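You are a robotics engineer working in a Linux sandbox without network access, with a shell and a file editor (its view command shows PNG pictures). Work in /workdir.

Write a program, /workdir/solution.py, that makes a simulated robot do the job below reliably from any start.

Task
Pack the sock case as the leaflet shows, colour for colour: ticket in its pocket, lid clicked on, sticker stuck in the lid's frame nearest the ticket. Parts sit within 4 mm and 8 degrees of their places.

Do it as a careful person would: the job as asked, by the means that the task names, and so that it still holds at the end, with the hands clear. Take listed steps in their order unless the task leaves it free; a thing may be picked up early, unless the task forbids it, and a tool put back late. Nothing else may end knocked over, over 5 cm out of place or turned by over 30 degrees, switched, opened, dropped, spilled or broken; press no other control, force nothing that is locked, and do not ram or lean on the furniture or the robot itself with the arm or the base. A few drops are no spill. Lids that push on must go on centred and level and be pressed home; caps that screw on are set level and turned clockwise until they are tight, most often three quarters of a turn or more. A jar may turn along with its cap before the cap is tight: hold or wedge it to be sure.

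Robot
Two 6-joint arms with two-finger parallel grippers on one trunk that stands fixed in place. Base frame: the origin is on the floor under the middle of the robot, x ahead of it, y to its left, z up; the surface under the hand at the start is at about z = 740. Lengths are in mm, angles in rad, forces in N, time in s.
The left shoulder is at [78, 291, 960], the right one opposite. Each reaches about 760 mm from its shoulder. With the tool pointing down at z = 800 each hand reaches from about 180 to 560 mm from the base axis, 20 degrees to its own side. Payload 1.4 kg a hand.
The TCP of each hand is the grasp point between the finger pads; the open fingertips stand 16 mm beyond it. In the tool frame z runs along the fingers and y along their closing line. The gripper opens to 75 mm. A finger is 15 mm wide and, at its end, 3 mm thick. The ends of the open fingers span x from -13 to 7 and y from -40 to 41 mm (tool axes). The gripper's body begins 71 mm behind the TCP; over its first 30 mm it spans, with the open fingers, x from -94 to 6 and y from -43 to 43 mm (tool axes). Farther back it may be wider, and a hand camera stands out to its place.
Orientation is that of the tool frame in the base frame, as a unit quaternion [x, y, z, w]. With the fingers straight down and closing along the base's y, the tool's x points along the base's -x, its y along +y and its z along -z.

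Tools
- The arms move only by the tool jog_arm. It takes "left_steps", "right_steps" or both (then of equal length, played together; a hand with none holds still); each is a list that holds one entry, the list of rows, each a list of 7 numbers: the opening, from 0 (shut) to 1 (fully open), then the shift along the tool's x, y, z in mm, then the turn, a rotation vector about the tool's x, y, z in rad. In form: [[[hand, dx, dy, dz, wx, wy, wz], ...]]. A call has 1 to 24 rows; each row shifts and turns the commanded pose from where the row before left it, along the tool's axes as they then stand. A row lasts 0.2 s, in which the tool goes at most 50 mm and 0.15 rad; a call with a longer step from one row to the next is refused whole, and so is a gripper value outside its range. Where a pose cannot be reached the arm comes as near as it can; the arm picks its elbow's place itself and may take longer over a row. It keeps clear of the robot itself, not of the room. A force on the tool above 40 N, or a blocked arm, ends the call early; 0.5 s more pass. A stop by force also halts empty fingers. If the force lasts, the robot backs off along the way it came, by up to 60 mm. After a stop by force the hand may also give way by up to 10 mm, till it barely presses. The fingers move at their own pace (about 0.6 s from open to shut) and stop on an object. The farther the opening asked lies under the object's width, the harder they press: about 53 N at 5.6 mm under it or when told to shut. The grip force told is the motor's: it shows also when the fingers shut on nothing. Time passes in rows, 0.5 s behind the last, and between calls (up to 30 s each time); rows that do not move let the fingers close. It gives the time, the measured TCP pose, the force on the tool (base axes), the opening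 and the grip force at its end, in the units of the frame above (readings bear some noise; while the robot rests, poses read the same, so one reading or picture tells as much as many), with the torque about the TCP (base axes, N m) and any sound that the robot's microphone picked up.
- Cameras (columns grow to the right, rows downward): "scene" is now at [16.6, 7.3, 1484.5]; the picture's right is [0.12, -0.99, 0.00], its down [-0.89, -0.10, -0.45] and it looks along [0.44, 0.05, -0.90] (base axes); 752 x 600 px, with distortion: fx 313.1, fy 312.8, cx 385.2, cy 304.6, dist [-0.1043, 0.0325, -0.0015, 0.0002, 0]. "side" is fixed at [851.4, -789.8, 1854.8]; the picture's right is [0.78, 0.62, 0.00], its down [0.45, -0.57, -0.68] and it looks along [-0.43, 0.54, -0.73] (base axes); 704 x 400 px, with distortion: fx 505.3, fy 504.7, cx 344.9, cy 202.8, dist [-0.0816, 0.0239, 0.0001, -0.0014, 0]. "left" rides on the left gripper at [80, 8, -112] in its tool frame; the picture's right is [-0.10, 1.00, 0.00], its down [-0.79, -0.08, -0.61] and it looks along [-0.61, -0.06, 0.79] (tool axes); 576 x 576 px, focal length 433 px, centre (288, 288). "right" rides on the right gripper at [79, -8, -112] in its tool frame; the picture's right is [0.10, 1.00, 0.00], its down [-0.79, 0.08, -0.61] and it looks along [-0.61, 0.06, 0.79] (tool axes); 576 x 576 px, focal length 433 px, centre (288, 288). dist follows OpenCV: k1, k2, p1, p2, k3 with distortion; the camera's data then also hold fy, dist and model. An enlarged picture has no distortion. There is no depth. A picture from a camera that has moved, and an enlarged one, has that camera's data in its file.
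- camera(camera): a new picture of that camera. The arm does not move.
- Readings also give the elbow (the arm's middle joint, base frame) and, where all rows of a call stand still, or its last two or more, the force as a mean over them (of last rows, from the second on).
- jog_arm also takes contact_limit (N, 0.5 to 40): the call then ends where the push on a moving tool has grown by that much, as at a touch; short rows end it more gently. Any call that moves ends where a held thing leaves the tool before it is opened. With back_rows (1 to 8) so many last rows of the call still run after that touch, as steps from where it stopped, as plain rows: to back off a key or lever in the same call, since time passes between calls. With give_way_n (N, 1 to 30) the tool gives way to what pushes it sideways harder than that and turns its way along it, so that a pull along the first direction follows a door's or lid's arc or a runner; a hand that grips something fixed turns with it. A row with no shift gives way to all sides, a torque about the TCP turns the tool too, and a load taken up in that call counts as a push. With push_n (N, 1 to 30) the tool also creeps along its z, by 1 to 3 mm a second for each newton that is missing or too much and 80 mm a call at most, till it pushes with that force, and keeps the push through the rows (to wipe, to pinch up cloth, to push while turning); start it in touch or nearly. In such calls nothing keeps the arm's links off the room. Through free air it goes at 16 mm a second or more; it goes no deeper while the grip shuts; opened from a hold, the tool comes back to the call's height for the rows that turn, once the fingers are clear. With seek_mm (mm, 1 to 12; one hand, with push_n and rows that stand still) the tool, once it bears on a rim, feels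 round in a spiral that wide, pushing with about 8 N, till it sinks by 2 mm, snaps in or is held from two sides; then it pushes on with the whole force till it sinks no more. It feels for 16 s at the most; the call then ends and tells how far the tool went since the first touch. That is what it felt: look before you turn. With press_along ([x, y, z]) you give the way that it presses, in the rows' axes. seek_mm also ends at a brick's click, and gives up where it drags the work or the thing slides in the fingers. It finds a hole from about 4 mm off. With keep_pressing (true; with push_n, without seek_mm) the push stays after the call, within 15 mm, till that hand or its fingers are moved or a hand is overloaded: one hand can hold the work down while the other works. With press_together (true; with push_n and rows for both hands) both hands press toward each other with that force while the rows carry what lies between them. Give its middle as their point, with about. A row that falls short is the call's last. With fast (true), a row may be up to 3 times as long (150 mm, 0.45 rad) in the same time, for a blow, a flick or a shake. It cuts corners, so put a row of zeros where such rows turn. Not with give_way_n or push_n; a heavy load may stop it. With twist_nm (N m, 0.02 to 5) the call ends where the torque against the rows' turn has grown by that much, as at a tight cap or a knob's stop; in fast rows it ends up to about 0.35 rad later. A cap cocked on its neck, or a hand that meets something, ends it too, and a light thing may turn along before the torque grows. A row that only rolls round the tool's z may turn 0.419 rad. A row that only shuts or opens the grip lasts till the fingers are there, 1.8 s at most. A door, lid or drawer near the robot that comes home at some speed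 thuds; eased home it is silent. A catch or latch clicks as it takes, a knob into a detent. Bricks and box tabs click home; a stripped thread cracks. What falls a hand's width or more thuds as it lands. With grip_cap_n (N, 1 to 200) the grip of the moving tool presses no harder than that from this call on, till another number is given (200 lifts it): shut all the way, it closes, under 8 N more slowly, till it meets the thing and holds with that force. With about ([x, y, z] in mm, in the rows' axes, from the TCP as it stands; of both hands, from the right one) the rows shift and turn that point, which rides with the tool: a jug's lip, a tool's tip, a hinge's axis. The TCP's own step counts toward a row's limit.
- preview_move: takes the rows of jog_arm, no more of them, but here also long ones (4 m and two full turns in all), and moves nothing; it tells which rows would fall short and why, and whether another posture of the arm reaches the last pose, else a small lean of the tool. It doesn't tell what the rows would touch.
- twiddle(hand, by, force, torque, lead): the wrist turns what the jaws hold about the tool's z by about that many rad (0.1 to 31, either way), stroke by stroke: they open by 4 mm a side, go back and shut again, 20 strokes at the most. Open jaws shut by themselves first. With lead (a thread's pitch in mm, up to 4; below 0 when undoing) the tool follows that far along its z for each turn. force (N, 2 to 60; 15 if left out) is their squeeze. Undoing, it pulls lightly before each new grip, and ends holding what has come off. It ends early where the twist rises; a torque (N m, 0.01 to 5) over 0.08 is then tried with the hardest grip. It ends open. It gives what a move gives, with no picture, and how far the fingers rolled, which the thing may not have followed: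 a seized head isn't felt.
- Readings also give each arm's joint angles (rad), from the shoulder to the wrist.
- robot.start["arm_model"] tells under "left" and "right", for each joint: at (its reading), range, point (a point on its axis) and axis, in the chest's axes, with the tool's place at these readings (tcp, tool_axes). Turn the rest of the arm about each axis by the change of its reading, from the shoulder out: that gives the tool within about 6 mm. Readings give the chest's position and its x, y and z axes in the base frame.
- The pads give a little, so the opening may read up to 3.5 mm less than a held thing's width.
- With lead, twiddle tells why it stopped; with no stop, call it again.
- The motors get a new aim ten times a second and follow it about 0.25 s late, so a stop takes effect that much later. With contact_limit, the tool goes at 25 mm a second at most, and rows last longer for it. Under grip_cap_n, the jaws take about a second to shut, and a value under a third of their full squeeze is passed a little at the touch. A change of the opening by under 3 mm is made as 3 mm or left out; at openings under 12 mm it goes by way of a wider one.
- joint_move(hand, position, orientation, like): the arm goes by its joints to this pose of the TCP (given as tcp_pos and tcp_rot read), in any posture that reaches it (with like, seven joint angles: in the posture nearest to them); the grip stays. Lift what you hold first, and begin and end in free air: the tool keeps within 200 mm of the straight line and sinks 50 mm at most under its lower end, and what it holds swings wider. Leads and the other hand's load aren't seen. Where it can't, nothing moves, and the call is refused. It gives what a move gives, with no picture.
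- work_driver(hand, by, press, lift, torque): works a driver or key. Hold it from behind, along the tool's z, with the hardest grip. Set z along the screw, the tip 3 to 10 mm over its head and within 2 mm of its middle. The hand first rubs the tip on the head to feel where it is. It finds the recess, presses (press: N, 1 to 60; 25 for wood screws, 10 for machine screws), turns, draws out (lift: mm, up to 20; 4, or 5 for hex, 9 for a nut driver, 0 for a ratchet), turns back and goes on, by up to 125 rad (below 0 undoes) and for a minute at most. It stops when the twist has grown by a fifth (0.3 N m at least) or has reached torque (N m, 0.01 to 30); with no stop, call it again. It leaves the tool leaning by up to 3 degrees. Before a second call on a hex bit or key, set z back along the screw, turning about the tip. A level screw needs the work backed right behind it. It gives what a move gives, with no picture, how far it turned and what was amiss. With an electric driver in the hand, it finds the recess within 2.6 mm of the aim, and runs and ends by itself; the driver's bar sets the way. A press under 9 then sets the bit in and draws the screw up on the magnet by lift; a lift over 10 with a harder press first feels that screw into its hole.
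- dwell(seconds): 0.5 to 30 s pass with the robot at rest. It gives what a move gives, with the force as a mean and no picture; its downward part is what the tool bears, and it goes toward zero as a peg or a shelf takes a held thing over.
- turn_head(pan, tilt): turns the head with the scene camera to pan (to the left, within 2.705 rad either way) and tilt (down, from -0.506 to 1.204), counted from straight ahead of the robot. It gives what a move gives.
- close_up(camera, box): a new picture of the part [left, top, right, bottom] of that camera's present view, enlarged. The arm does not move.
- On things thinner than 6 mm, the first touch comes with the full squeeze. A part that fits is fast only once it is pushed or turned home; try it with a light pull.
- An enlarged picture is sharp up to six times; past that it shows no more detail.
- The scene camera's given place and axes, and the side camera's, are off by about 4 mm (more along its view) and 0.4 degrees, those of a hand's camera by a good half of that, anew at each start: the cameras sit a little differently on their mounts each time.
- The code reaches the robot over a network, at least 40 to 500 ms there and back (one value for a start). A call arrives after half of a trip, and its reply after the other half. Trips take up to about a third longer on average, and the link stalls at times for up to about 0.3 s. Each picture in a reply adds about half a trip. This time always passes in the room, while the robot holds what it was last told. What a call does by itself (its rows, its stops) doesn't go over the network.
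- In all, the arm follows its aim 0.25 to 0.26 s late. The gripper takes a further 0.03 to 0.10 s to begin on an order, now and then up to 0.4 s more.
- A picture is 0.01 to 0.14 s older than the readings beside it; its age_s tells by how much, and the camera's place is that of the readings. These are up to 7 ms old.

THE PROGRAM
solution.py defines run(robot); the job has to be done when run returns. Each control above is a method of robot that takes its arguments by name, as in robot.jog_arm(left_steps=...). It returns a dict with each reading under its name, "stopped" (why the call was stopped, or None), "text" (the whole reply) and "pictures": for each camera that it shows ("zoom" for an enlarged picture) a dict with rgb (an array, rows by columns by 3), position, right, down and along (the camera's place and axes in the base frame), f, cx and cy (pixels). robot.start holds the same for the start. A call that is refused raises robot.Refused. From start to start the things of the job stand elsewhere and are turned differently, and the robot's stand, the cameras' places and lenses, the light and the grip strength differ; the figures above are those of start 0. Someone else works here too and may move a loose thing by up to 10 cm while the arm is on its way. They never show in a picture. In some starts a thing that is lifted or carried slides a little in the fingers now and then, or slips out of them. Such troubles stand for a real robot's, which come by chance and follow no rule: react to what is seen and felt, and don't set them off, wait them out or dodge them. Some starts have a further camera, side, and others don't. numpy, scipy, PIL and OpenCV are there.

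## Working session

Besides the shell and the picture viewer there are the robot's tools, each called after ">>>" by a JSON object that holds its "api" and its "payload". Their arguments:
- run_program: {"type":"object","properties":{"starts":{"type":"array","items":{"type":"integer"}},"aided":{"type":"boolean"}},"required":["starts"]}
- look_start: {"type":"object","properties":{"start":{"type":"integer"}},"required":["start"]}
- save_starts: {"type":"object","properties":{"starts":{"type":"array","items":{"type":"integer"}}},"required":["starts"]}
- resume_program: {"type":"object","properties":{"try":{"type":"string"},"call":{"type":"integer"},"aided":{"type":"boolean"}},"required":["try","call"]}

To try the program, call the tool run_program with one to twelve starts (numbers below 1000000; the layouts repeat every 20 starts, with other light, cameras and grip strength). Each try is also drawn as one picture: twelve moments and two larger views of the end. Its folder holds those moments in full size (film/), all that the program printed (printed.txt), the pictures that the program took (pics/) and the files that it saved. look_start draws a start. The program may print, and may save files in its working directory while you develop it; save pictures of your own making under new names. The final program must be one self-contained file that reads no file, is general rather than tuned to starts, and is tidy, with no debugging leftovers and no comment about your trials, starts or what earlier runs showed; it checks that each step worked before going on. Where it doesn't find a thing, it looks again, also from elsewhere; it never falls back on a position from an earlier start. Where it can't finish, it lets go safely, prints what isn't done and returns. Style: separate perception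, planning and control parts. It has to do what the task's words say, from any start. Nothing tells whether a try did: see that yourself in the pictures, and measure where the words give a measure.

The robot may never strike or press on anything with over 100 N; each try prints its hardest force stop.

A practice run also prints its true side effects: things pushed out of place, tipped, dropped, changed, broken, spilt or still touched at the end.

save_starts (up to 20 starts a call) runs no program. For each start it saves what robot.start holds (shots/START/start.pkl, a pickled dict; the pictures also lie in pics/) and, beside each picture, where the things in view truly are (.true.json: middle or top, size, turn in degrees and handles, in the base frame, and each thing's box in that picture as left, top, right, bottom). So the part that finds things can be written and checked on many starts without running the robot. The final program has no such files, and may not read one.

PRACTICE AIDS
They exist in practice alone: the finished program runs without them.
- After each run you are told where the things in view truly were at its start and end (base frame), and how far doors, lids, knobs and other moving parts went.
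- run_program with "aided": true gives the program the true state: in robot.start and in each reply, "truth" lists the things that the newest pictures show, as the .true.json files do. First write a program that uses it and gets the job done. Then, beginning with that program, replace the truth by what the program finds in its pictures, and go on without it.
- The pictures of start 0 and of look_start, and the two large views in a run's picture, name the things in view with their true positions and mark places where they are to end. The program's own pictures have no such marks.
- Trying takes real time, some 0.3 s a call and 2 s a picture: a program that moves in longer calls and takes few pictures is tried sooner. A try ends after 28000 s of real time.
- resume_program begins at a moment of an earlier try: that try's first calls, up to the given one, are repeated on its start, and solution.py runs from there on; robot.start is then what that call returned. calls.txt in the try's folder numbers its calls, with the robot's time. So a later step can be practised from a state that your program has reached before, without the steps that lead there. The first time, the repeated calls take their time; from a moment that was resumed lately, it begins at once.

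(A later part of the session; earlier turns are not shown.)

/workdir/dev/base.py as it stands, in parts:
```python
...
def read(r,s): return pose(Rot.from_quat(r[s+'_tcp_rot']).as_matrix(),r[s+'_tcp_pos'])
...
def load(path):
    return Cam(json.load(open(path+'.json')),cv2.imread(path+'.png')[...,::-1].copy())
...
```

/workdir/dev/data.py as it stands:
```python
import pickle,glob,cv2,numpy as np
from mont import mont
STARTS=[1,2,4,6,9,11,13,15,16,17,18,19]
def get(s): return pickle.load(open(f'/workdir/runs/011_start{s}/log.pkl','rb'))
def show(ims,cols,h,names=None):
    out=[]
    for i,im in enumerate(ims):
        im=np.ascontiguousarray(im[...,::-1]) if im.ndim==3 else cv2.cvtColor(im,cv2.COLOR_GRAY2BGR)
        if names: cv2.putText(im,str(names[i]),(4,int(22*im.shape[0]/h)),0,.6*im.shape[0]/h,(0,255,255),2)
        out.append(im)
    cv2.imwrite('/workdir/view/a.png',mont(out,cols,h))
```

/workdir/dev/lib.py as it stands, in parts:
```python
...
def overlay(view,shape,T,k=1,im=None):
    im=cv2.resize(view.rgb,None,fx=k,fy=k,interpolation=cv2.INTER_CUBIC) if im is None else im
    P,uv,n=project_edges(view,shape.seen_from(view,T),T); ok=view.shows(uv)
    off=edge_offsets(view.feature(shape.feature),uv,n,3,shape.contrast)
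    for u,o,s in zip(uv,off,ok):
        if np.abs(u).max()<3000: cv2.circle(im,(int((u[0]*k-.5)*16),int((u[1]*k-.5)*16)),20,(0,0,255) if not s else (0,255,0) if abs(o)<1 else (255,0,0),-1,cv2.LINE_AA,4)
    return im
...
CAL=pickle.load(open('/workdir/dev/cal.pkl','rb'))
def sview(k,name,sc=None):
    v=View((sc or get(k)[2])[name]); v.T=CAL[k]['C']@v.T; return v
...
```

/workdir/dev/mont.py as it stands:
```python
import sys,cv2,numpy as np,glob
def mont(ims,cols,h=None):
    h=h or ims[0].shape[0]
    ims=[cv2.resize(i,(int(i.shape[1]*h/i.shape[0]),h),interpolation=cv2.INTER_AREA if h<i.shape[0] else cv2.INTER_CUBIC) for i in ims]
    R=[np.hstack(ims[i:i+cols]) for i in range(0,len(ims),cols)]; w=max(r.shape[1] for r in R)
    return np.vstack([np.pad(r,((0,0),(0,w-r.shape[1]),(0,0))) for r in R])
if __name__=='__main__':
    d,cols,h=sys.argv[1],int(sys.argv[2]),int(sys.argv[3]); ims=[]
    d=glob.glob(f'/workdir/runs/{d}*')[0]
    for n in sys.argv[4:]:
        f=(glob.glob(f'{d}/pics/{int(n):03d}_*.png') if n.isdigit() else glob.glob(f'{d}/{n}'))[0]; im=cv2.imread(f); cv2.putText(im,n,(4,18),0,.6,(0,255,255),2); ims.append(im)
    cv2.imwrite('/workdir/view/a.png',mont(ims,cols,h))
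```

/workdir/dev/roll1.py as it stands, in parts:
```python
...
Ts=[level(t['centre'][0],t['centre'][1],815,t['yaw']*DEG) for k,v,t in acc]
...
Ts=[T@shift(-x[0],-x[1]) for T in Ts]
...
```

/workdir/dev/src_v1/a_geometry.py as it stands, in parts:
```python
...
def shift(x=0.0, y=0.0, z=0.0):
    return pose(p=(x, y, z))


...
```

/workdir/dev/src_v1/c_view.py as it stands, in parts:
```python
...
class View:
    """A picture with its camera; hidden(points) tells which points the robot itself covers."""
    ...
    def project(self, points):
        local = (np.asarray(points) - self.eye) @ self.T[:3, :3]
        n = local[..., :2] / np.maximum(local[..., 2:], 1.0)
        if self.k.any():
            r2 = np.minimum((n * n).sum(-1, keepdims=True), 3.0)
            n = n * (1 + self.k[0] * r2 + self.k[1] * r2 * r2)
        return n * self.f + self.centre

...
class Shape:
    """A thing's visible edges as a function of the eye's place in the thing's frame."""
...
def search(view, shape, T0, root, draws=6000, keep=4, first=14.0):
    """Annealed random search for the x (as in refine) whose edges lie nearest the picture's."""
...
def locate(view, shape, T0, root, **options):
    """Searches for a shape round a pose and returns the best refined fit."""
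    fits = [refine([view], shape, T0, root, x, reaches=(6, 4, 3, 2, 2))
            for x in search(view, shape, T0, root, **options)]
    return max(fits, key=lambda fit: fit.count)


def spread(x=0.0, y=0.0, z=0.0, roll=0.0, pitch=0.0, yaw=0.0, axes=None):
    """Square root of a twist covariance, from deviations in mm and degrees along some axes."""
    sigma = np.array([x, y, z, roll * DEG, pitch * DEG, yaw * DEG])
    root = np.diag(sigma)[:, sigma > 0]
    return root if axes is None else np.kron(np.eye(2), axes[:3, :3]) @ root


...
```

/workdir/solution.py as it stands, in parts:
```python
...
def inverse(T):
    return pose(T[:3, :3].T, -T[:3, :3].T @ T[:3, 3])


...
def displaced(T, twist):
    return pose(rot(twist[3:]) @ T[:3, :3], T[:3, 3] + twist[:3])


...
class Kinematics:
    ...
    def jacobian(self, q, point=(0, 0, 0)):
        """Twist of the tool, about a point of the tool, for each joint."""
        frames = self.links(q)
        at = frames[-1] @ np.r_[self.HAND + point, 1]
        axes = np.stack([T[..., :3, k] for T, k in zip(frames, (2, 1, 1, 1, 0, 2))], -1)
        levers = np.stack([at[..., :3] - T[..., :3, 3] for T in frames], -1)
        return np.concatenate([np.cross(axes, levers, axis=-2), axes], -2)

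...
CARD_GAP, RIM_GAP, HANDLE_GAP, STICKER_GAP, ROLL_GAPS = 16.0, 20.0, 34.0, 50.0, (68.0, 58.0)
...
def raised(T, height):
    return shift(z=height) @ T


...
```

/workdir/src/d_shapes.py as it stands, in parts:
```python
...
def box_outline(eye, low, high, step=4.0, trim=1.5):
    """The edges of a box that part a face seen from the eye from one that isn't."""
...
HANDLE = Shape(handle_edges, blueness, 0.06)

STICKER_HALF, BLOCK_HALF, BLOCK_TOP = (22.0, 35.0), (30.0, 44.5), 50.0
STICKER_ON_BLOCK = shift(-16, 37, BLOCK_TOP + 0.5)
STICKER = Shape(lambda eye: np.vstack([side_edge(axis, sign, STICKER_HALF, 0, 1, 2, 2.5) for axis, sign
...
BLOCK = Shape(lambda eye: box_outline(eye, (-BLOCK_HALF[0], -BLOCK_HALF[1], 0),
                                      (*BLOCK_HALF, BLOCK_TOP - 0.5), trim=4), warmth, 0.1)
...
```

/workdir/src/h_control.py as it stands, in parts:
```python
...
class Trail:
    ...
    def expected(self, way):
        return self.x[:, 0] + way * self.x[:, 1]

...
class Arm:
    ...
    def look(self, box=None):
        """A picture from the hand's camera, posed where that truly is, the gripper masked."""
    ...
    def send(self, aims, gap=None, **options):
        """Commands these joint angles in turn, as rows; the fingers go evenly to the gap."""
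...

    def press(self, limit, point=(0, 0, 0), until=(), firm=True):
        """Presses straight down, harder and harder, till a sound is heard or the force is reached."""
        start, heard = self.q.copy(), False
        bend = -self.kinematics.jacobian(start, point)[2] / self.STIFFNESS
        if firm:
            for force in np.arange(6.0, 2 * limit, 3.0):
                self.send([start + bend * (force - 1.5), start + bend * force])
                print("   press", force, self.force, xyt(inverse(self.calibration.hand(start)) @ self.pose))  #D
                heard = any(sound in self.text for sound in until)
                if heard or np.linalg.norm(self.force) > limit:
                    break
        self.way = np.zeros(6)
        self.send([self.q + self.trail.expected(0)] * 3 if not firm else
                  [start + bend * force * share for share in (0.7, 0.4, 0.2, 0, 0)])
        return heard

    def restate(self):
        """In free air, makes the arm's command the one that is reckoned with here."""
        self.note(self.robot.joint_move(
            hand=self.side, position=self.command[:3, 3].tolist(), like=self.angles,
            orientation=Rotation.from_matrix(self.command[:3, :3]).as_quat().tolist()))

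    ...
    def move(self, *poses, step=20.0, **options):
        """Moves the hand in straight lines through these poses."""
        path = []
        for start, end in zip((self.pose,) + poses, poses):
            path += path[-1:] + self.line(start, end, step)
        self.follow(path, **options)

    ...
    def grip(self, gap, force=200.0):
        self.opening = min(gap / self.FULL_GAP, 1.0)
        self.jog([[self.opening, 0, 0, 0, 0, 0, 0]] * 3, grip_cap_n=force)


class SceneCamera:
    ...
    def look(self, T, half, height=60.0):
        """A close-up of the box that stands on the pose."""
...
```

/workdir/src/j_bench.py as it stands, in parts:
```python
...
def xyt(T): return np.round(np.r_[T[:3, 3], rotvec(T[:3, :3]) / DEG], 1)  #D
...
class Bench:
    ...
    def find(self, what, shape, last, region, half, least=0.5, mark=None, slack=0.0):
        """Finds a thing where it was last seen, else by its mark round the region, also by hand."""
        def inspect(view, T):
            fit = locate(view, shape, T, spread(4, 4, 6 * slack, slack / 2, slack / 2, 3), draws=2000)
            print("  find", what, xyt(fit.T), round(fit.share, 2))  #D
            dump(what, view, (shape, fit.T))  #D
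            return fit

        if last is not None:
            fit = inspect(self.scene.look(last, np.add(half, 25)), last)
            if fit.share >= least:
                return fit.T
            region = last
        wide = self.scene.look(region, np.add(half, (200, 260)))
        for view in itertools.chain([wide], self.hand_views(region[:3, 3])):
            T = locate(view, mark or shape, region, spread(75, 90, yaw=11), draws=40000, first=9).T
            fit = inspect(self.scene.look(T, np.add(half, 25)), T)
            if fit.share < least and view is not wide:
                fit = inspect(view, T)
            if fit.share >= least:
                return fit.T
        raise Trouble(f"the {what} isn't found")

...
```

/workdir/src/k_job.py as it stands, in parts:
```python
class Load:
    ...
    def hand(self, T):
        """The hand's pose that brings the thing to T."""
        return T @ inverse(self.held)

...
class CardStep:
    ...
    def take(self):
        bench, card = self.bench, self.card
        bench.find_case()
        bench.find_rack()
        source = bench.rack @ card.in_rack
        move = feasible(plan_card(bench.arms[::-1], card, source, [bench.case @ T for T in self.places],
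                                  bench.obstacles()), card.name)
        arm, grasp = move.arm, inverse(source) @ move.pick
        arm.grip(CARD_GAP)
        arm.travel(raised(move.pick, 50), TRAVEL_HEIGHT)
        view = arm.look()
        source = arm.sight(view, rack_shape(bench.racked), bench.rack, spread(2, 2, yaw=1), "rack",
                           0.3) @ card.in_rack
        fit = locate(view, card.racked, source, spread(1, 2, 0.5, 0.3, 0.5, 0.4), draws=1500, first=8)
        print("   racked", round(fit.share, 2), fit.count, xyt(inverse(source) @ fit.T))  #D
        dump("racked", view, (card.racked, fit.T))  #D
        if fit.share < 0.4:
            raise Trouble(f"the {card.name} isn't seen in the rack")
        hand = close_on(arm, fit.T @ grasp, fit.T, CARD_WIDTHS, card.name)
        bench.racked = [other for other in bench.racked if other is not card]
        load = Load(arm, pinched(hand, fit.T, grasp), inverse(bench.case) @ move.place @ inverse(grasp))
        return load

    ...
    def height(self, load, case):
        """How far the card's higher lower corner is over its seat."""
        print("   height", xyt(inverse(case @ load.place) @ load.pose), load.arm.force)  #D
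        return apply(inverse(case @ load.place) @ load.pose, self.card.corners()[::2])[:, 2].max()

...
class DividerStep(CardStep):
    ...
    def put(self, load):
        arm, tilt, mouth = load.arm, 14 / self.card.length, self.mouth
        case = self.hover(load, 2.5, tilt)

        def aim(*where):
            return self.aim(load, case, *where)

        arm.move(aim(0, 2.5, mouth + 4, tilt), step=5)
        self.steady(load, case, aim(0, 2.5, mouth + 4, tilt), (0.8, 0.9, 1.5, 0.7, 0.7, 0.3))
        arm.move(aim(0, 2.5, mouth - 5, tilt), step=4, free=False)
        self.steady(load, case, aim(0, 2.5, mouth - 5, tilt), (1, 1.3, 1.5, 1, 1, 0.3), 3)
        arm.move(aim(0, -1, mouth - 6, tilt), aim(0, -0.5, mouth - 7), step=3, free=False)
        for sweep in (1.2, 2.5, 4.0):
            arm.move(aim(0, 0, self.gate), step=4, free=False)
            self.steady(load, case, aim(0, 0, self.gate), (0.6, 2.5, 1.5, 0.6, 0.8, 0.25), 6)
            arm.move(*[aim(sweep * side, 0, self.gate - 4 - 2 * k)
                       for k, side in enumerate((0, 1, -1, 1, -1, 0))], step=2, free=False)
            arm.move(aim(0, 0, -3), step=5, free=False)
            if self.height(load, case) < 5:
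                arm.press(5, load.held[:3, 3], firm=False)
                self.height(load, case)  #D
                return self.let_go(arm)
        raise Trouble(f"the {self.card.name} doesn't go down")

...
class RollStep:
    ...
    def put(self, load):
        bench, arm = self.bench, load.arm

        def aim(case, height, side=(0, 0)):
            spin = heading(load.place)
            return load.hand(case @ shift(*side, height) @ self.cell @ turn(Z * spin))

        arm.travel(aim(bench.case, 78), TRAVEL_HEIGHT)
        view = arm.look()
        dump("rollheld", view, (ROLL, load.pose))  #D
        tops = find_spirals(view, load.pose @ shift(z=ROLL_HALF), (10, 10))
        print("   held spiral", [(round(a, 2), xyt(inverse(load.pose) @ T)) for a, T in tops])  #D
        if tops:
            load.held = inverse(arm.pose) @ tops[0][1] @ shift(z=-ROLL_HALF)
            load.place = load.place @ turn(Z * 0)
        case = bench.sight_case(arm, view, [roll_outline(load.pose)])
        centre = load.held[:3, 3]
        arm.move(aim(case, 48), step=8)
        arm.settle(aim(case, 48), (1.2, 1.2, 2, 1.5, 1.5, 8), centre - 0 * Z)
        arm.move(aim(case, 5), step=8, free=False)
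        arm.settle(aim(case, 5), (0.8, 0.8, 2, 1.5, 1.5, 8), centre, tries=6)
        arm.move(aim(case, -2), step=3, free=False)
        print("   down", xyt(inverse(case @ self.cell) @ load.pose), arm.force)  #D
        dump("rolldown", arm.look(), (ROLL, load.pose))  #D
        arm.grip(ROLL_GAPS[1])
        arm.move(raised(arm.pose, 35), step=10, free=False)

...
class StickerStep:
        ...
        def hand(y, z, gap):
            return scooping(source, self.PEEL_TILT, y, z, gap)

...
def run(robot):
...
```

```bash
cd /workdir/dev && cat > f2.py <<'E'
from lib import *
ims=[]
for k in (1,2):
    s,d,sc,log=get(k); case=CAL[k]['case']; v=sview(k,'sticker',sc)
    f=locate(v,BLOCK,case@shift(-177,-30),spread(4,4,yaw=3),draws=2000); ims.append(overlay(v,BLOCK,f.T))
    if k==1:
        for half in itertools.product((28,29,30,31,32),(44,44.5,45)):
            sh=Shape(lambda eye: box_outline(eye,(-half[0],-half[1],0),(*half,49.5),trim=4),warmth,.1)
            print(half,[round(locate(sview(j,'sticker'),sh,CAL[j]['case']@shift(-177,-30),spread(2,2,yaw=1),draws=500).share,2) for j in (1,2,11,15)])
k=6; w=sview(k,'wide'); case=CAL[k]['case']
for x in search(w,HANDLE,case@shift(0,-280),spread(75,90,yaw=11),draws=40000,first=9): print(x*[75,90,11])
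ims.append(overlay(w,HANDLE,case@shift(5.3,-309)))
show(ims,3,430)
E
python3 f2.py
```

```text
(28, 44) [0.57, 0.49, 0.51, 0.49]
(28, 44.5) [0.54, 0.6, 0.56, 0.59]
(28, 45) [0.5, 0.4, 0.51, 0.5]
(29, 44) [0.58, 0.62, 0.73, 0.63]
(29, 44.5) [0.59, 0.62, 0.78, 0.58]
(29, 45) [0.5, 0.54, 0.72, 0.49]
(30, 44) [0.55, 0.51, 0.5, 0.53]
(30, 44.5) [0.57, 0.47, 0.54, 0.47]
(30, 45) [0.49, 0.46, 0.49, 0.43]
(31, 44) [0.53, 0.48, 0.49, 0.48]
(31, 44.5) [0.53, 0.48, 0.53, 0.45]
(31, 45) [0.49, 0.48, 0.48, 0.43]
(32, 44) [0.53, 0.45, 0.49, 0.44]
(32, 44.5) [0.54, 0.46, 0.53, 0.46]
(32, 45) [0.48, 0.45, 0.48, 0.45]
[  5.68 -30.02   0.21]
[-266.23   -6.65    0.28]
[-266.14    8.46    0.17]
[-266.56   23.11   -0.36]
```

View /workdir/view/a.png

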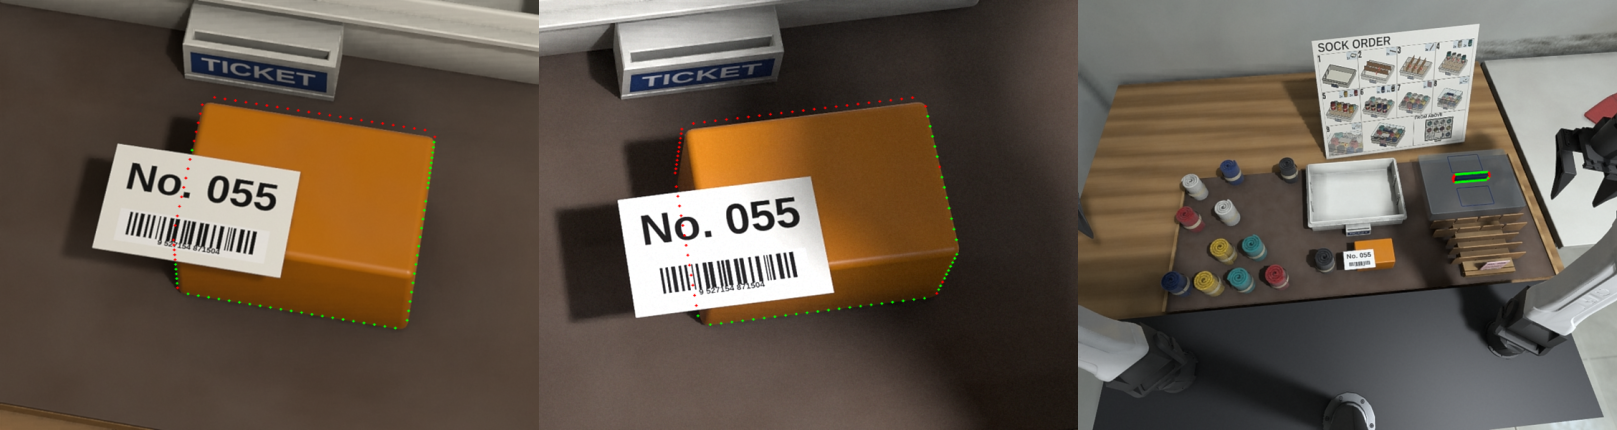

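```bash
cd /workdir && python3 - <<'E'
def sub(f,a,b,n=1):
    s=open(f).read(); assert s.count(a)>=1,(f,a); open(f,'w').write(s.replace(a,b) if n==0 else s.replace(a,b,n))
sub('src/d_shapes.py','(22.0, 35.0), (30.0, 44.5), 50.0','(22.0, 35.0), (28.8, 44.4), 50.0')
sub('src/d_shapes.py','shift(-16, 37, BLOCK_TOP + 0.5)','shift(-17, 37.5, BLOCK_TOP + 0.5)')
sub('src/j_bench.py','''            T = locate(view, mark or shape, region, spread(75, 90, yaw=11), draws=40000, first=9).T
            fit = inspect(self.scene.look(T, np.add(half, 25)), T)
            if fit.share < least and view is not wide:
                fit = inspect(view, T)
            if fit.share >= least:
                return fit.T
''','''            for x in search(view, mark or shape, region, root, draws=40000, first=9, keep=3):
                T = displaced(region, root @ x)
                fit = inspect(self.scene.look(T, np.add(half, 25)), T)
                if fit.share < least and view is not wide:
                    fit = inspect(view, T)
                if fit.share >= least:
                    return fit.T
''')
sub('src/j_bench.py','''        wide = self.scene.look(region, np.add(half, (200, 260)))
''','''        wide, root = self.scene.look(region, np.add(half, (200, 260))), spread(75, 90, yaw=11)
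''')
s=open('src/h_control.py').read()
a=s.index('    def press(self'); b=s.index('    def restate')
s=s[:a]+'''    def press(self, limit, point=(0, 0, 0), until=()):
        """Presses straight down, harder and harder, till a sound is heard or the force is reached."""
        start, heard = self.q.copy(), False
        slack = start + self.trail.expected(0)
        bend = -self.kinematics.jacobian(start, point)[2] / self.STIFFNESS
        for force in np.arange(6.0, 2 * limit, 3.0):
            self.send([slack + bend * (force - 1.5), slack + bend * force])
            print("   press", force, self.force, xyt(inverse(self.calibration.hand(start)) @ self.pose))  #D
            heard = any(sound in self.text for sound in until)
            if heard or np.linalg.norm(self.force) > limit:
                break
        self.way = np.zeros(6)
        self.send([slack + bend * force * share for share in (0.7, 0.4, 0.2, 0, 0)])
        return heard

    def relax(self):
        """Stays where it is and stops pressing on what it touches."""
        self.way = np.zeros(6)
        self.send([self.q + self.trail.expected(0)] * 2)

'''+s[b:]
open('src/h_control.py','w').write(s)
sub('src/k_job.py','''                arm.press(5, load.held[:3, 3], firm=False)
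                self.height(load, case)  #D
''','',0)
sub('src/k_job.py','''        arm.grip(CARD_GAP)
        arm.move(raised(arm.pose, 30), step=10, free=False)


class DividerStep''','''        arm.relax()
        arm.grip(CARD_GAP)
        arm.move(raised(arm.pose, 30), step=10, free=False)


class DividerStep''')
sub('src/k_job.py','''        arm.grip(ROLL_GAPS[1])
''','''        arm.relax()
        arm.grip(ROLL_GAPS[1])
''')
E
dev/build.sh; python3 -m pyflakes solution.py 2>/dev/null | head
```

```text
(no output)
```

>>> {"api": "run_program", "payload": {"starts": [0]}}

```text
start 0: the program ran to its end; ended at 671 s after 304 calls; force stops 0; side effects: case roll0 is still touched; picture: runs/019_start0/film.png
truly, at the start (base frame, mm): long divider middle [346.0, -310.0, 774.0], turned -90.0 degrees; long divider middle [321.0, -310.0, 774.0], turned -90.0 degrees; short divider middle [296.0, -310.0, 774.0], turned -90.0 degrees; short divider middle [271.0, -310.0, 774.0], turned -90.0 degrees; short divider middle [246.0, -310.0, 774.0], turned -90.0 degrees; pink ticket middle [221.0, -310.0, 786.0], turned -90.0 degrees; teal rolled face cloth middle [297.0, 288.0, 782.0], turned -4.0 degrees; white rolled face cloth middle [447.0, 164.0, 782.0], turned -164.0 degrees; white rolled face cloth middle [499.0, 368.0, 782.0], turned 179.0 degrees; teal rolled face cloth middle [321.0, 367.0, 782.0], turned -179.0 degrees; red sock roll middle [415.0, 246.0, 782.0], turned 98.0 degrees; yellow sock roll middle [540.0, 285.0, 782.0], turned 10.0 degrees; red sock roll middle [415.0, 410.0, 782.0], turned -168.0 degrees; yellow sock roll middle [415.0, 328.0, 782.0], turned -121.0 degrees; black sock roll middle [258.0, 81.0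, 782.0], turned 27.0 degrees; black sock roll middle [302.0, 176.0, 782.0], turned -7.0 degrees
truly, at the end (base frame, mm): long divider middle [486.0, -11.0, 774.0], turned 90.0 degrees; long divider middle [428.0, -10.0, 774.0], turned 90.0 degrees; short divider middle [457.0, 47.0, 774.0], turned 0.0 degrees; short divider middle [456.0, -11.0, 774.0], turned -1.0 degrees; short divider middle [456.0, -68.0, 774.0], turned -2.0 degrees; pink ticket middle [224.0, -310.0, 786.0], turned -90.0 degrees; teal rolled face cloth middle [275.0, 489.0, 949.0], turned 106.0 degrees; white rolled face cloth middle [517.0, 13.0, 786.0], turned 155.0 degrees; white rolled face cloth middle [517.0, -45.0, 786.0], turned 88.0 degrees; teal rolled face cloth middle [520.0, 79.0, 786.0], turned 146.0 degrees; red sock roll middle [415.0, 246.0, 782.0], turned 98.0 degrees; yellow sock roll middle [540.0, 285.0, 782.0], turned 10.0 degrees; red sock roll middle [415.0, 410.0, 782.0], turned -168.0 degrees; yellow sock roll middle [415.0, 328.0, 782.0], turned -121.0 degrees; black sock roll middle [258.0, 81.0, 782.0], turned 27.0 degrees; black sock roll middle [302.0, 176.0, 782.0], turned -7.0 degrees
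3.  -7.  14.   4.] [-0.2 -0.2 -1.9]
     settle 6 [-3.   1.  -0.6  0.3  0.5  0.3]
   down [  0.6  -0.7  -0.1   0.5   0.5 177.2] [-2.2  0.7  1.2]
  find case [457.1  -5.9 749.    0.    0.    0.2] 0.92
  cell [(np.float64(0.77), array([ 0.7, -7. ]), 'white')]
== 8 a white roll in its cell 583.0
  find case [457.1  -5.9 749.    0.    0.    0.2] 0.92
  rolls [('teal', 294, 289), ('blue', 541, 164), ('blue', 239, 404), ('yellow', 412, 330), ('white', 495, 369), ('yellow', 537, 288), ('red', 413, 248), ('red', 412, 411), ('black', 258, 82), ('black', 301, 178)]
  plan white roll left 1.0 pitch 30
   spiral [(np.float64(0.7), array([ 8.7,  1. , 33. ,  0. ,  0. , 41.9]))]
     settle 0 [ 0.5 -1.5  1.3  0.3  0.2  0.4]
     settle 0 [ 0.1  0.7  1.3 -0.1  0.2 -0.2]
   gap 45.8 [-0.9 -0.3 -0.2  0.  -0.3  0.1]
   held spiral [(np.float64(0.4), array([ 5. , -3.4, 33. ,  0. ,  0. , 17.3]))]
   sight case 0.93 39 [ 0.4  0.4 -0.   0.   0.   0.2]
     settle 1 [ 0.3 -0.3  1.  -0.4 -0.3 -0.1]
     settle 1 [-0.2 -0.3 -0.8  0.1  0.4  0.4]
   down [ -2.4   0.    1.9   0.2   0.3 146.5] [ 2.9 -0.9  4.6]
  find case [457.1  -5.9 749.    0.    0.    0.2] 0.89
  cell [(np.float64(0.72), array([ 0., -7.]), 'white')]
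== 9 a teal roll in its cell 632.8
  find case [457.   -5.8 749.    0.    0.    0.2] 0.88
  rolls [('teal', 294, 289), ('blue', 541, 164), ('yellow', 412, 329), ('blue', 239, 404), ('red', 413, 411), ('yellow', 537, 288), ('red', 413, 248), ('black', 258, 82), ('black', 301, 178)]
  plan teal roll left 0.98 pitch 35
   spiral [(np.float64(0.76), array([-6.7,  3.1, 33. ,  0. ,  0. , 45.4]))]
     settle 0 [ 0.4  0.6  0.3  0.  -0.4  0.1]
     settle 0 [-0.7 -0.1  0.1  0.1 -0.3  0. ]
   gap 45.8 [ 1.4 -0.2  0.2 -0.1 -0.   0.3]
   held spiral [(np.float64(0.63), array([ 0.8,  4.3, 33. , -0. ,  0. , 27.1]))]
   sight case 0.92 33 [ 2.3 -0.3  1.1 -0.1 -0.2  0.5]
Working on a teal roll in its cell: the left arm can't reach there
  find case [457.1  -5.9 749.    0.    0.    0.2] 0.89
Working on a teal roll in its cell: the left arm can't reach there
  find case [457.1  -5.9 749.    0.    0.    0.2] 0.87
Working on a teal roll in its cell: the left arm can't reach there
Not done: a teal roll in its cell; a red roll in its cell; a yellow roll in its cell; a red roll in its cell; a yellow roll in its cell; a black roll in its cell; a black roll in its cell; a blue roll in its cell; a blue roll in its cell; the ticket in its place; the lid clicked on; the sticker stuck in its frame
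```

```bash
cd /workdir && sed -i 's/^    print("  rolls", .*#D$//' src/j_bench.py && grep -v "^        \|rolls \[" runs/019_start0/printed.txt | sed 's/  */ /g; s/np.float64//g; s/array//g' | cut -c1-150 | sed -n '1,135p'
```

```text
== 0 the things found and within reach 0.0
 find case [458.7 -5.7 746.3 0.1 0.1 0.3] 0.94
 find rack [ 284.7 -304.7 749. 0. 0. 0.3] 0.82
 find lid [ 464. -314.3 749. 0. 0. 0.3] 0.98
 find sticker's block [279.9 -36.2 749. 0. 0. 0.2] 0.76
 cal [361.2 57.9 934.8] 0.84 183 [ 3. -2.9 6.4 -0.8 0.3 1.7]
 cal [374.5 -14.2 896.5] 0.79 161 [-2. -1.5 0.5 0.2 -0.1 -0.2]
 cal [448.5 89.7 911.8] 0.79 167 [-0.4 -0.7 1.6 -0.6 0.2 0.1]
 cal [386.7 38.3 896.5] 0.77 157 [-0.7 -1.2 -1.1 -0.1 0.2 -0.1]
 fingers [-2.9 0.3 -1. ] 0.8
 offsets [ 0.3 -0.42 1.23 -0.56 -0.66 2.06]
 cal [361.5 -65.9 934.2] 0.87 179 [ 7.3 16.3 19.3 3.4 -3.7 -2. ]
 cal [376.5 2.5 895.9] 0.86 179 [-2.2 3.5 -2. 0.3 -0.3 0.1]
 cal [449. -99.1 911.3] 0.81 170 [ 2.9 -3.8 1.7 0.5 -0.7 -0.2]
 cal [387.3 -46.8 895.9] 0.85 172 [-0.7 1.1 -1.3 -0. 0. 0. ]
 fingers [ 1.3 0. -1.2] 0.88
 offsets [-0.71 0.95 0.55 3.51 0.4 -2.87]
== 1 the long divider in its place 50.2
 find case [457. -5.6 749. 0. 0. 0.3] 0.92
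 find rack [ 284.7 -304.7 749. 0. 0. 0.3] 0.81
 plan long divider right 1.0 pitch 0
 sight rack 0.67 172 [-7.1 -4.4 -0.4 -0.6 0.5 0.3]
 racked 0.92 55 [-0.3 -1.5 0. 0. 0.4 -0.1]
 settle 0 [ 0.1 1.3 1. 0.1 -0.2 -0. ]
 settle 0 [-0.7 -0.2 -0.6 0.1 0.3 -0. ]
 gap 1.0 [ 0.1 0.1 -0.5 0. -0.1 0.2]
 held 1.0 47 [ 0.1 2.1 -1. -0.4 -0. 0. ] [0.27 0.86 2.88]
 sight case 0.8 123 [-2.6 0.8 -2.4 0.3 0.1 0.3]
 settle 1 [ 0.6 0.6 -1.2 -0.2 0. -0.2]
 settle 3 [ 1.5 2. -0.6 0.1 0. -0.2]
 settle 4 [-0.5 -0.5 1.1 -0.2 0.3 -0.2]
 height [ 0.1 -0.1 -2.2 -0.2 0.5 0.1] [0.7 0.7 2. ]
 find case [457.2 -5.8 749. 0. 0. 0.3] 0.97
 seated 0.8 [ 0.8 -0.1 -1.3 0.1 0. 0.1] 1.5
== 2 the long divider in its place 50.2
 find case [457. -5.7 749. 0. 0. 0.3] 0.92
 find rack [ 285.4 -304.5 749. 0. 0. -0. ] 0.81
 plan long divider right 1.0 pitch 0
 sight rack 0.58 113 [-7.5 -3. -0. -0.3 0.7 0.3]
 racked 0.85 50 [-0.1 -0.3 0. 0. 0.2 -0. ]
 settle 0 [ 1.5 1. 0.8 0. -0.2 0.3]
 settle 2 [-0.6 -0.5 0.1 0.3 0. -0. ]
 gap 1.0 [ 0.4 -0.1 0.2 0.2 -0.2 -0.1]
 held 1.0 44 [-0.1 1. 0.3 -0.5 0.1 0. ] [0.27 0.89 2.87]
 sight case 0.85 154 [-3.8 1.5 -1.7 0.3 0. 0.2]
 settle 7 [-0.4 -0.2 -0. -0.1 -0.1 0.1]
 settle 1 [-0.9 0.2 0.4 0.2 0.1 0. ]
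 settle 4 [-0.2 0.4 0.2 -0.1 0.2 0. ]
 height [-0.4 -0.3 -1.2 -0.2 0.2 -0.1] [ 2. -0.8 4.9]
 find case [457.1 -5.8 749. 0. 0. 0.3] 0.98
 seated 0.77 [ 0.9 -0. -1.5 0.3 0. 0. ] 2.0
== 3 the short divider in its place 50.2
 find case [457.1 -5.8 749. 0. 0. 0.3] 0.98
 find rack [ 286. -304.7 749. 0. 0. 0.2] 0.79
 plan short divider right 1.0 pitch 5
 sight rack 0.69 123 [-8.4 -4.7 0.7 -0.4 0.5 0.2]
 racked 0.8 41 [-0.2 -0.2 0. 0. 0.2 -0. ]
 settle 0 [ 1.2 -0.2 -0. 0.2 -0.3 -0. ]
 settle 1 [ 0.1 0.1 -0.4 0.1 -0.2 -0. ]
 gap 1.0 [-0.2 -0.3 -0.3 0.2 0.1 -0. ]
 held 0.64 28 [-0.1 1. -1.9 0.3 0. 0. ] [1.32 0.26 2.74]
 sight case 0.89 123 [ 1.4 -0.6 -0.5 0.2 -0.2 -0. ]
 settle 6 [ 0.4 -0.4 1.4 -0.1 -0.1 -0. ]
 settle 1 [-0. -0.5 -0.2 -0. 0. -0. ]
 settle 4 [-0.1 -0.2 0.8 -0. 0.5 0.1]
 height [-0.1 2.3 -1.2 -0.1 0.1 0.1] [0.2 0.5 2.5]
 find case [457.1 -5.8 749. 0. 0. 0.3] 0.98
 seated 0.85 [-0.4 0.2 -2.9 0.4 0. -0.1] 3.5
== 4 the short divider in its place 50.2
 find case [457.1 -5.8 749. 0. 0. 0.3] 0.98
 find rack [ 286.5 -305. 749. 0. 0. 0.2] 0.8
 plan short divider right 1.0 pitch 5
 sight rack 0.76 115 [-8.3 -3.9 1.6 -0.6 0.4 0.3]
 racked 0.86 54 [-0.1 -1.5 0. 0. 0.1 -0.1]
 settle 0 [ 1. -0.6 0.4 -0.1 -0.3 0.5]
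 settle 1 [ 0.4 -0.1 0.1 -0.1 0. -0. ]
 gap 1.3 [ 0. -1. 0.5 0.1 0.1 -0.1]
 held 0.56 25 [-0.2 1.6 -2.6 0.7 0.1 0. ] [1.26 0.25 2.87]
 sight case 0.95 168 [ 0. -1.3 -1.1 -0.3 -0.1 -0.1]
 settle 9 [ 0.7 -0.5 0.1 0.1 -0. 0. ]
 settle 1 [-0.7 1. 0.7 0.1 -0. 0. ]
 settle 3 [-0. -0.3 0.6 0.4 0.1 -0. ]
 height [ 0.3 2.5 -0.9 -0. -0. 0.2] [0.2 0.2 2. ]
 find case [456.9 -5.7 749. 0. 0. 0.3] 0.98
 seated 0.65 [-0.8 0.2 -2.6 0.4 0. 0.3] 3.3
== 5 the short divider in its place 50.2
 find case [457.1 -5.8 749. 0. 0. 0.3] 0.98
 find rack [ 287.2 -305.1 749. 0. 0. 0.3] 0.79
 plan short divider right 1.0 pitch 5
 sight rack 0.78 91 [-8.7 -3.2 2.6 -0.7 0.5 0.4]
 racked 0.81 39 [-0.2 -0.3 0. 0. 0.2 -0.1]
 settle 0 [ 0.5 -0.1 0.1 -0.1 0.2 0.5]
 settle 6 [ 0.5 1.2 0.4 0.6 -0.4 0.1]
 gap 1.3 [-0.9 0.2 0.5 0.2 -0.6 0.1]
 held 0.57 26 [-0.2 1.6 -2.4 0.3 0.1 0. ] [1.27 0.25 2.83]
 sight case 0.92 136 [-2.8 -0.8 -1. -0.3 0.1 0.1]
 settle 0 [-0. 0.7 0.2 0.1 0.4 0.1]
 settle 0 [-0.1 1.2 -1.4 0.1 0.3 0.2]
 settle 4 [-0.4 1.1 0.2 -0.1 0.2 0.1]
 height [-0.8 1.3 -2.5 0.1 0.1 0.2] [0.6 0.8 2.1]
 find case [457. -5.8 749. 0. 0. 0.3] 0.98
 seated 0.82 [ 2. 0.2 -4.1 0.6 -0. 0.3] 5.0
== 6 a teal roll in its cell 50.2
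 find case [457. -5.8 749. 0. 0. 0.3] 0.98
 plan teal roll left 1.0 pitch 15
 spiral [((0.81), ([ 7.3, 2.4, 33. , 0. , 0. , 25. ]))]
 settle 0 [ 0.2 1.1 -0.5 -0.1 0. 0.1]
 settle 0 [ 0.8 -0.2 0.8 -0. 0.4 0.3]
 gap 45.8 [ 0.5 0.2 0.4 -0.1 -0.1 -0.2]
 held spiral [((0.56), ([-1.3, 0.1, 33. , -0. , 0. , -9.3]))]
 sight case 0.96 77 [ 0.3 0. -0.6 0.2 -0. 0. ]
 settle 3 [ 0.8 -1.1 -0.1 0.1 -0.3 -0.7]
 settle 3 [ 0.3 0.1 -1.2 0.2 0.1 0.1]
 down [ 0.4 1. -1. 0.2 -0.2 157.2] [-1. 1.6 3.5]
 find case [457.1 -5.9 749. 0. 0. 0.2] 0.95
 cell [((0.7), ([ 3.5, -0. ]), 'teal')]
== 7 a white roll in its cell 524.7
 find case [457.1 -5.9 749. 0. 0. 0.2] 0.95
 plan white roll left 1.0 pitch 20
 spiral [((0.75), ([ 3.8, -3.9, 33. , 0. , 0. , 27.5]))]
 settle 1 [ 0.1 -2.2 -0.5 -0.3 -0. -0.1]
 settle 0 [-0.1 -0.9 0.6 -0.1 -0. -0.3]
 gap 45.8 [-0.3 1. 0.5 -0.3 -0.4 -0. ]
 held spiral [((0.55), ([ 0.1, -1.3, 33. , -0. , 0. , -3.2]))]
 sight case 0.89 39 [-0.3 -1.7 1.1 -0.2 0. -0.1]
 settle 2 [-0.3 -1. -0.1 0. 0.2 -0.4]
 settle 6 [-3. 1. -0.6 0.3 0.5 0.3]
 down [ 0.6 -0.7 -0.1 0.5 0.5 177.2] [-2.2 0.7 1.2]
 find case [457.1 -5.9 749. 0. 0. 0.2] 0.92
 cell [((0.77), ([ 0.7, -7. ]), 'white')]
== 8 a white roll in its cell 583.0
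 find case [457.1 -5.9 749. 0. 0. 0.2] 0.92
 plan white roll left 1.0 pitch 30
 spiral [((0.7), ([ 8.7, 1. , 33. , 0. , 0. , 41.9]))]
 settle 0 [ 0.5 -1.5 1.3 0.3 0.2 0.4]
```

```bash
cd /workdir && ls runs/019_start0 | grep -i "roll.*png" | tr '\n' ' '; python3 - <<'E'
import glob,subprocess
f=sorted(glob.glob('/workdir/runs/019_start0/d*roll*.png')); n=[x.split('/')[-1] for x in f[:9]]
subprocess.run(['python3','dev/mont.py','019','3','480']+n)
E
```

```text
d054_roll.png d055_rollheld.png d057_rolldown.png d060_roll.png d061_rollheld.png d063_rolldown.png d066_roll.png d067_rollheld.png d069_rolldown.png d072_roll.png d073_rollheld.png 
```

View /workdir/view/a.png

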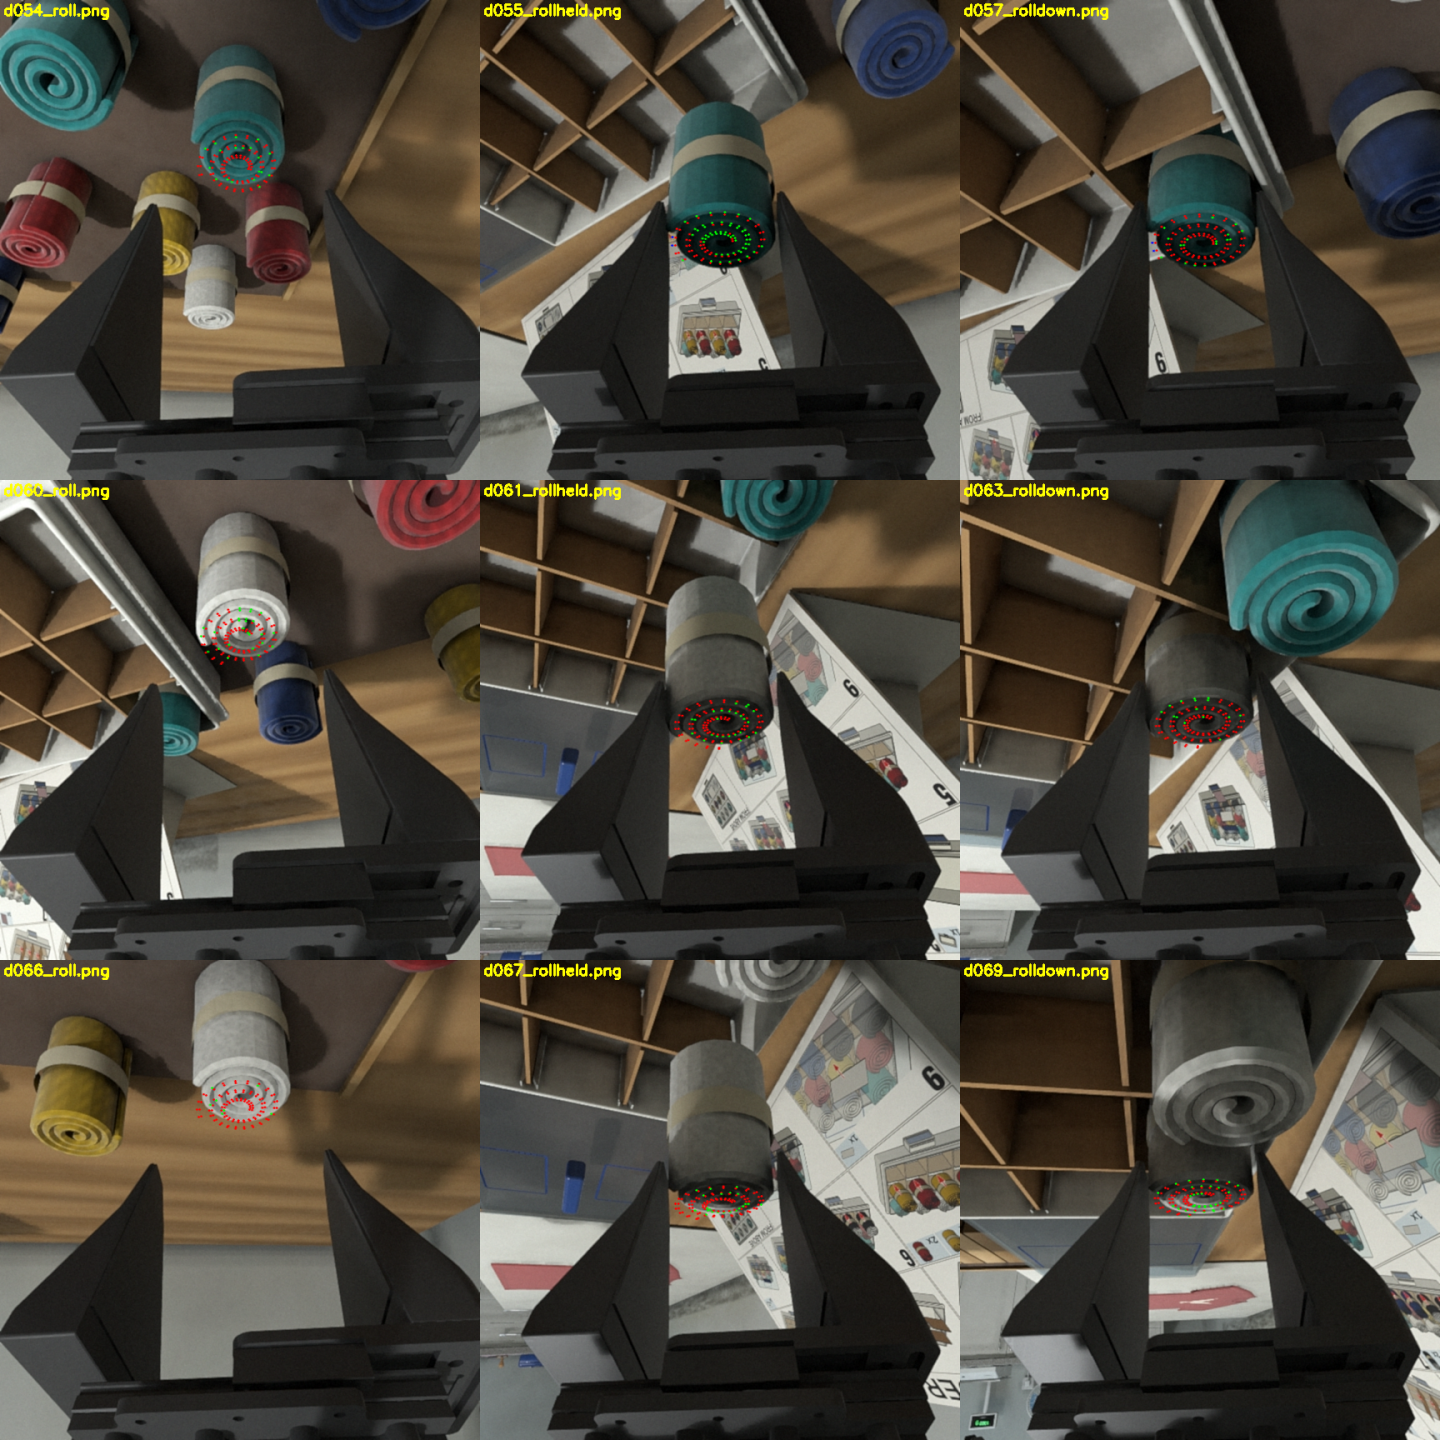

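```bash
cd /workdir/dev && cat >> lib.py <<'E'
def load(pattern):
    f=sorted(glob.glob('/workdir/runs/'+pattern+'*.pkl'))[0]; d,Ts=pickle.load(open(f,'rb'))
    v=View.__new__(View); v.__dict__=d; return v,Ts[0]
E
cat > r4.py <<'E'
from lib import *
ims=[]
for n in ('d054','d055','d060','d061','d066','d072','d073'):
    v,T=load('019*/'+n); c=v.project(T[:3,3]).astype(int); ims.append(cv2.resize(np.pad(v.rgb,((120,120),(120,120),(0,0)))[c[1]:c[1]+240,c[0]:c[0]+240],None,fx=2,fy=2,interpolation=cv2.INTER_CUBIC))
a=np.load('rolltop.npy'); print(a.shape,a.dtype,a.min(),a.max())
a=(255*(a-a.min())/(a.max()-a.min())).astype(np.uint8); ims.append(cv2.resize(np.dstack([a]*3) if a.ndim==2 else a,(480,480)))
show([(255*(i/255.)**.7).astype(np.uint8) for i in ims],4,400)
E
python3 r4.py; grep -n "rolltop" -B12 roll1.py | head -30
```

```text
(300, 300) float32 3.982729 4.906905
23-    for i,h in zip(white,H):
24-        m=cv2.matchTemplate(h,ref[70:230,70:230].astype(np.float32),cv2.TM_CCOEFF_NORMED); r,c=np.unravel_index(m.argmax(),m.shape)
25-        Ts[i]=Ts[i]@shift((c-70)*.2,-(r-70)*.2)
26-# offsets in the roll frame average to the template's offset
27-off=np.array([(inverse(level(*acc[i][2]['centre'][:2],815,acc[i][2]['yaw']*DEG))@Ts[i])[:2,3] for i in white])
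28-ks=sorted({acc[i][0] for i in white})
29-A=np.zeros((2*len(white),2+2*len(ks))); b=np.zeros(2*len(white))
30-for n,i in enumerate(white):
31-    Rz=Ts[i][:2,:2]; A[2*n:2*n+2,:2]=Rz; j=2+2*ks.index(acc[i][0]); A[2*n:2*n+2,j:j+2]=np.eye(2); b[2*n:2*n+2]=Ts[i][:2,3]-acc[i][2]['centre'][:2]
32-x=np.linalg.lstsq(A,b,rcond=None)[0]; print(x[:2],x[2:].reshape(-1,2).T,np.std(A@x-b))
33-Ts=[T@shift(-x[0],-x[1]) for T in Ts]
34-M=np.mean([hp(acc[i][1],Ts[i])[1] for i in white],0)
35:np.save('rolltop.npy',M)
```

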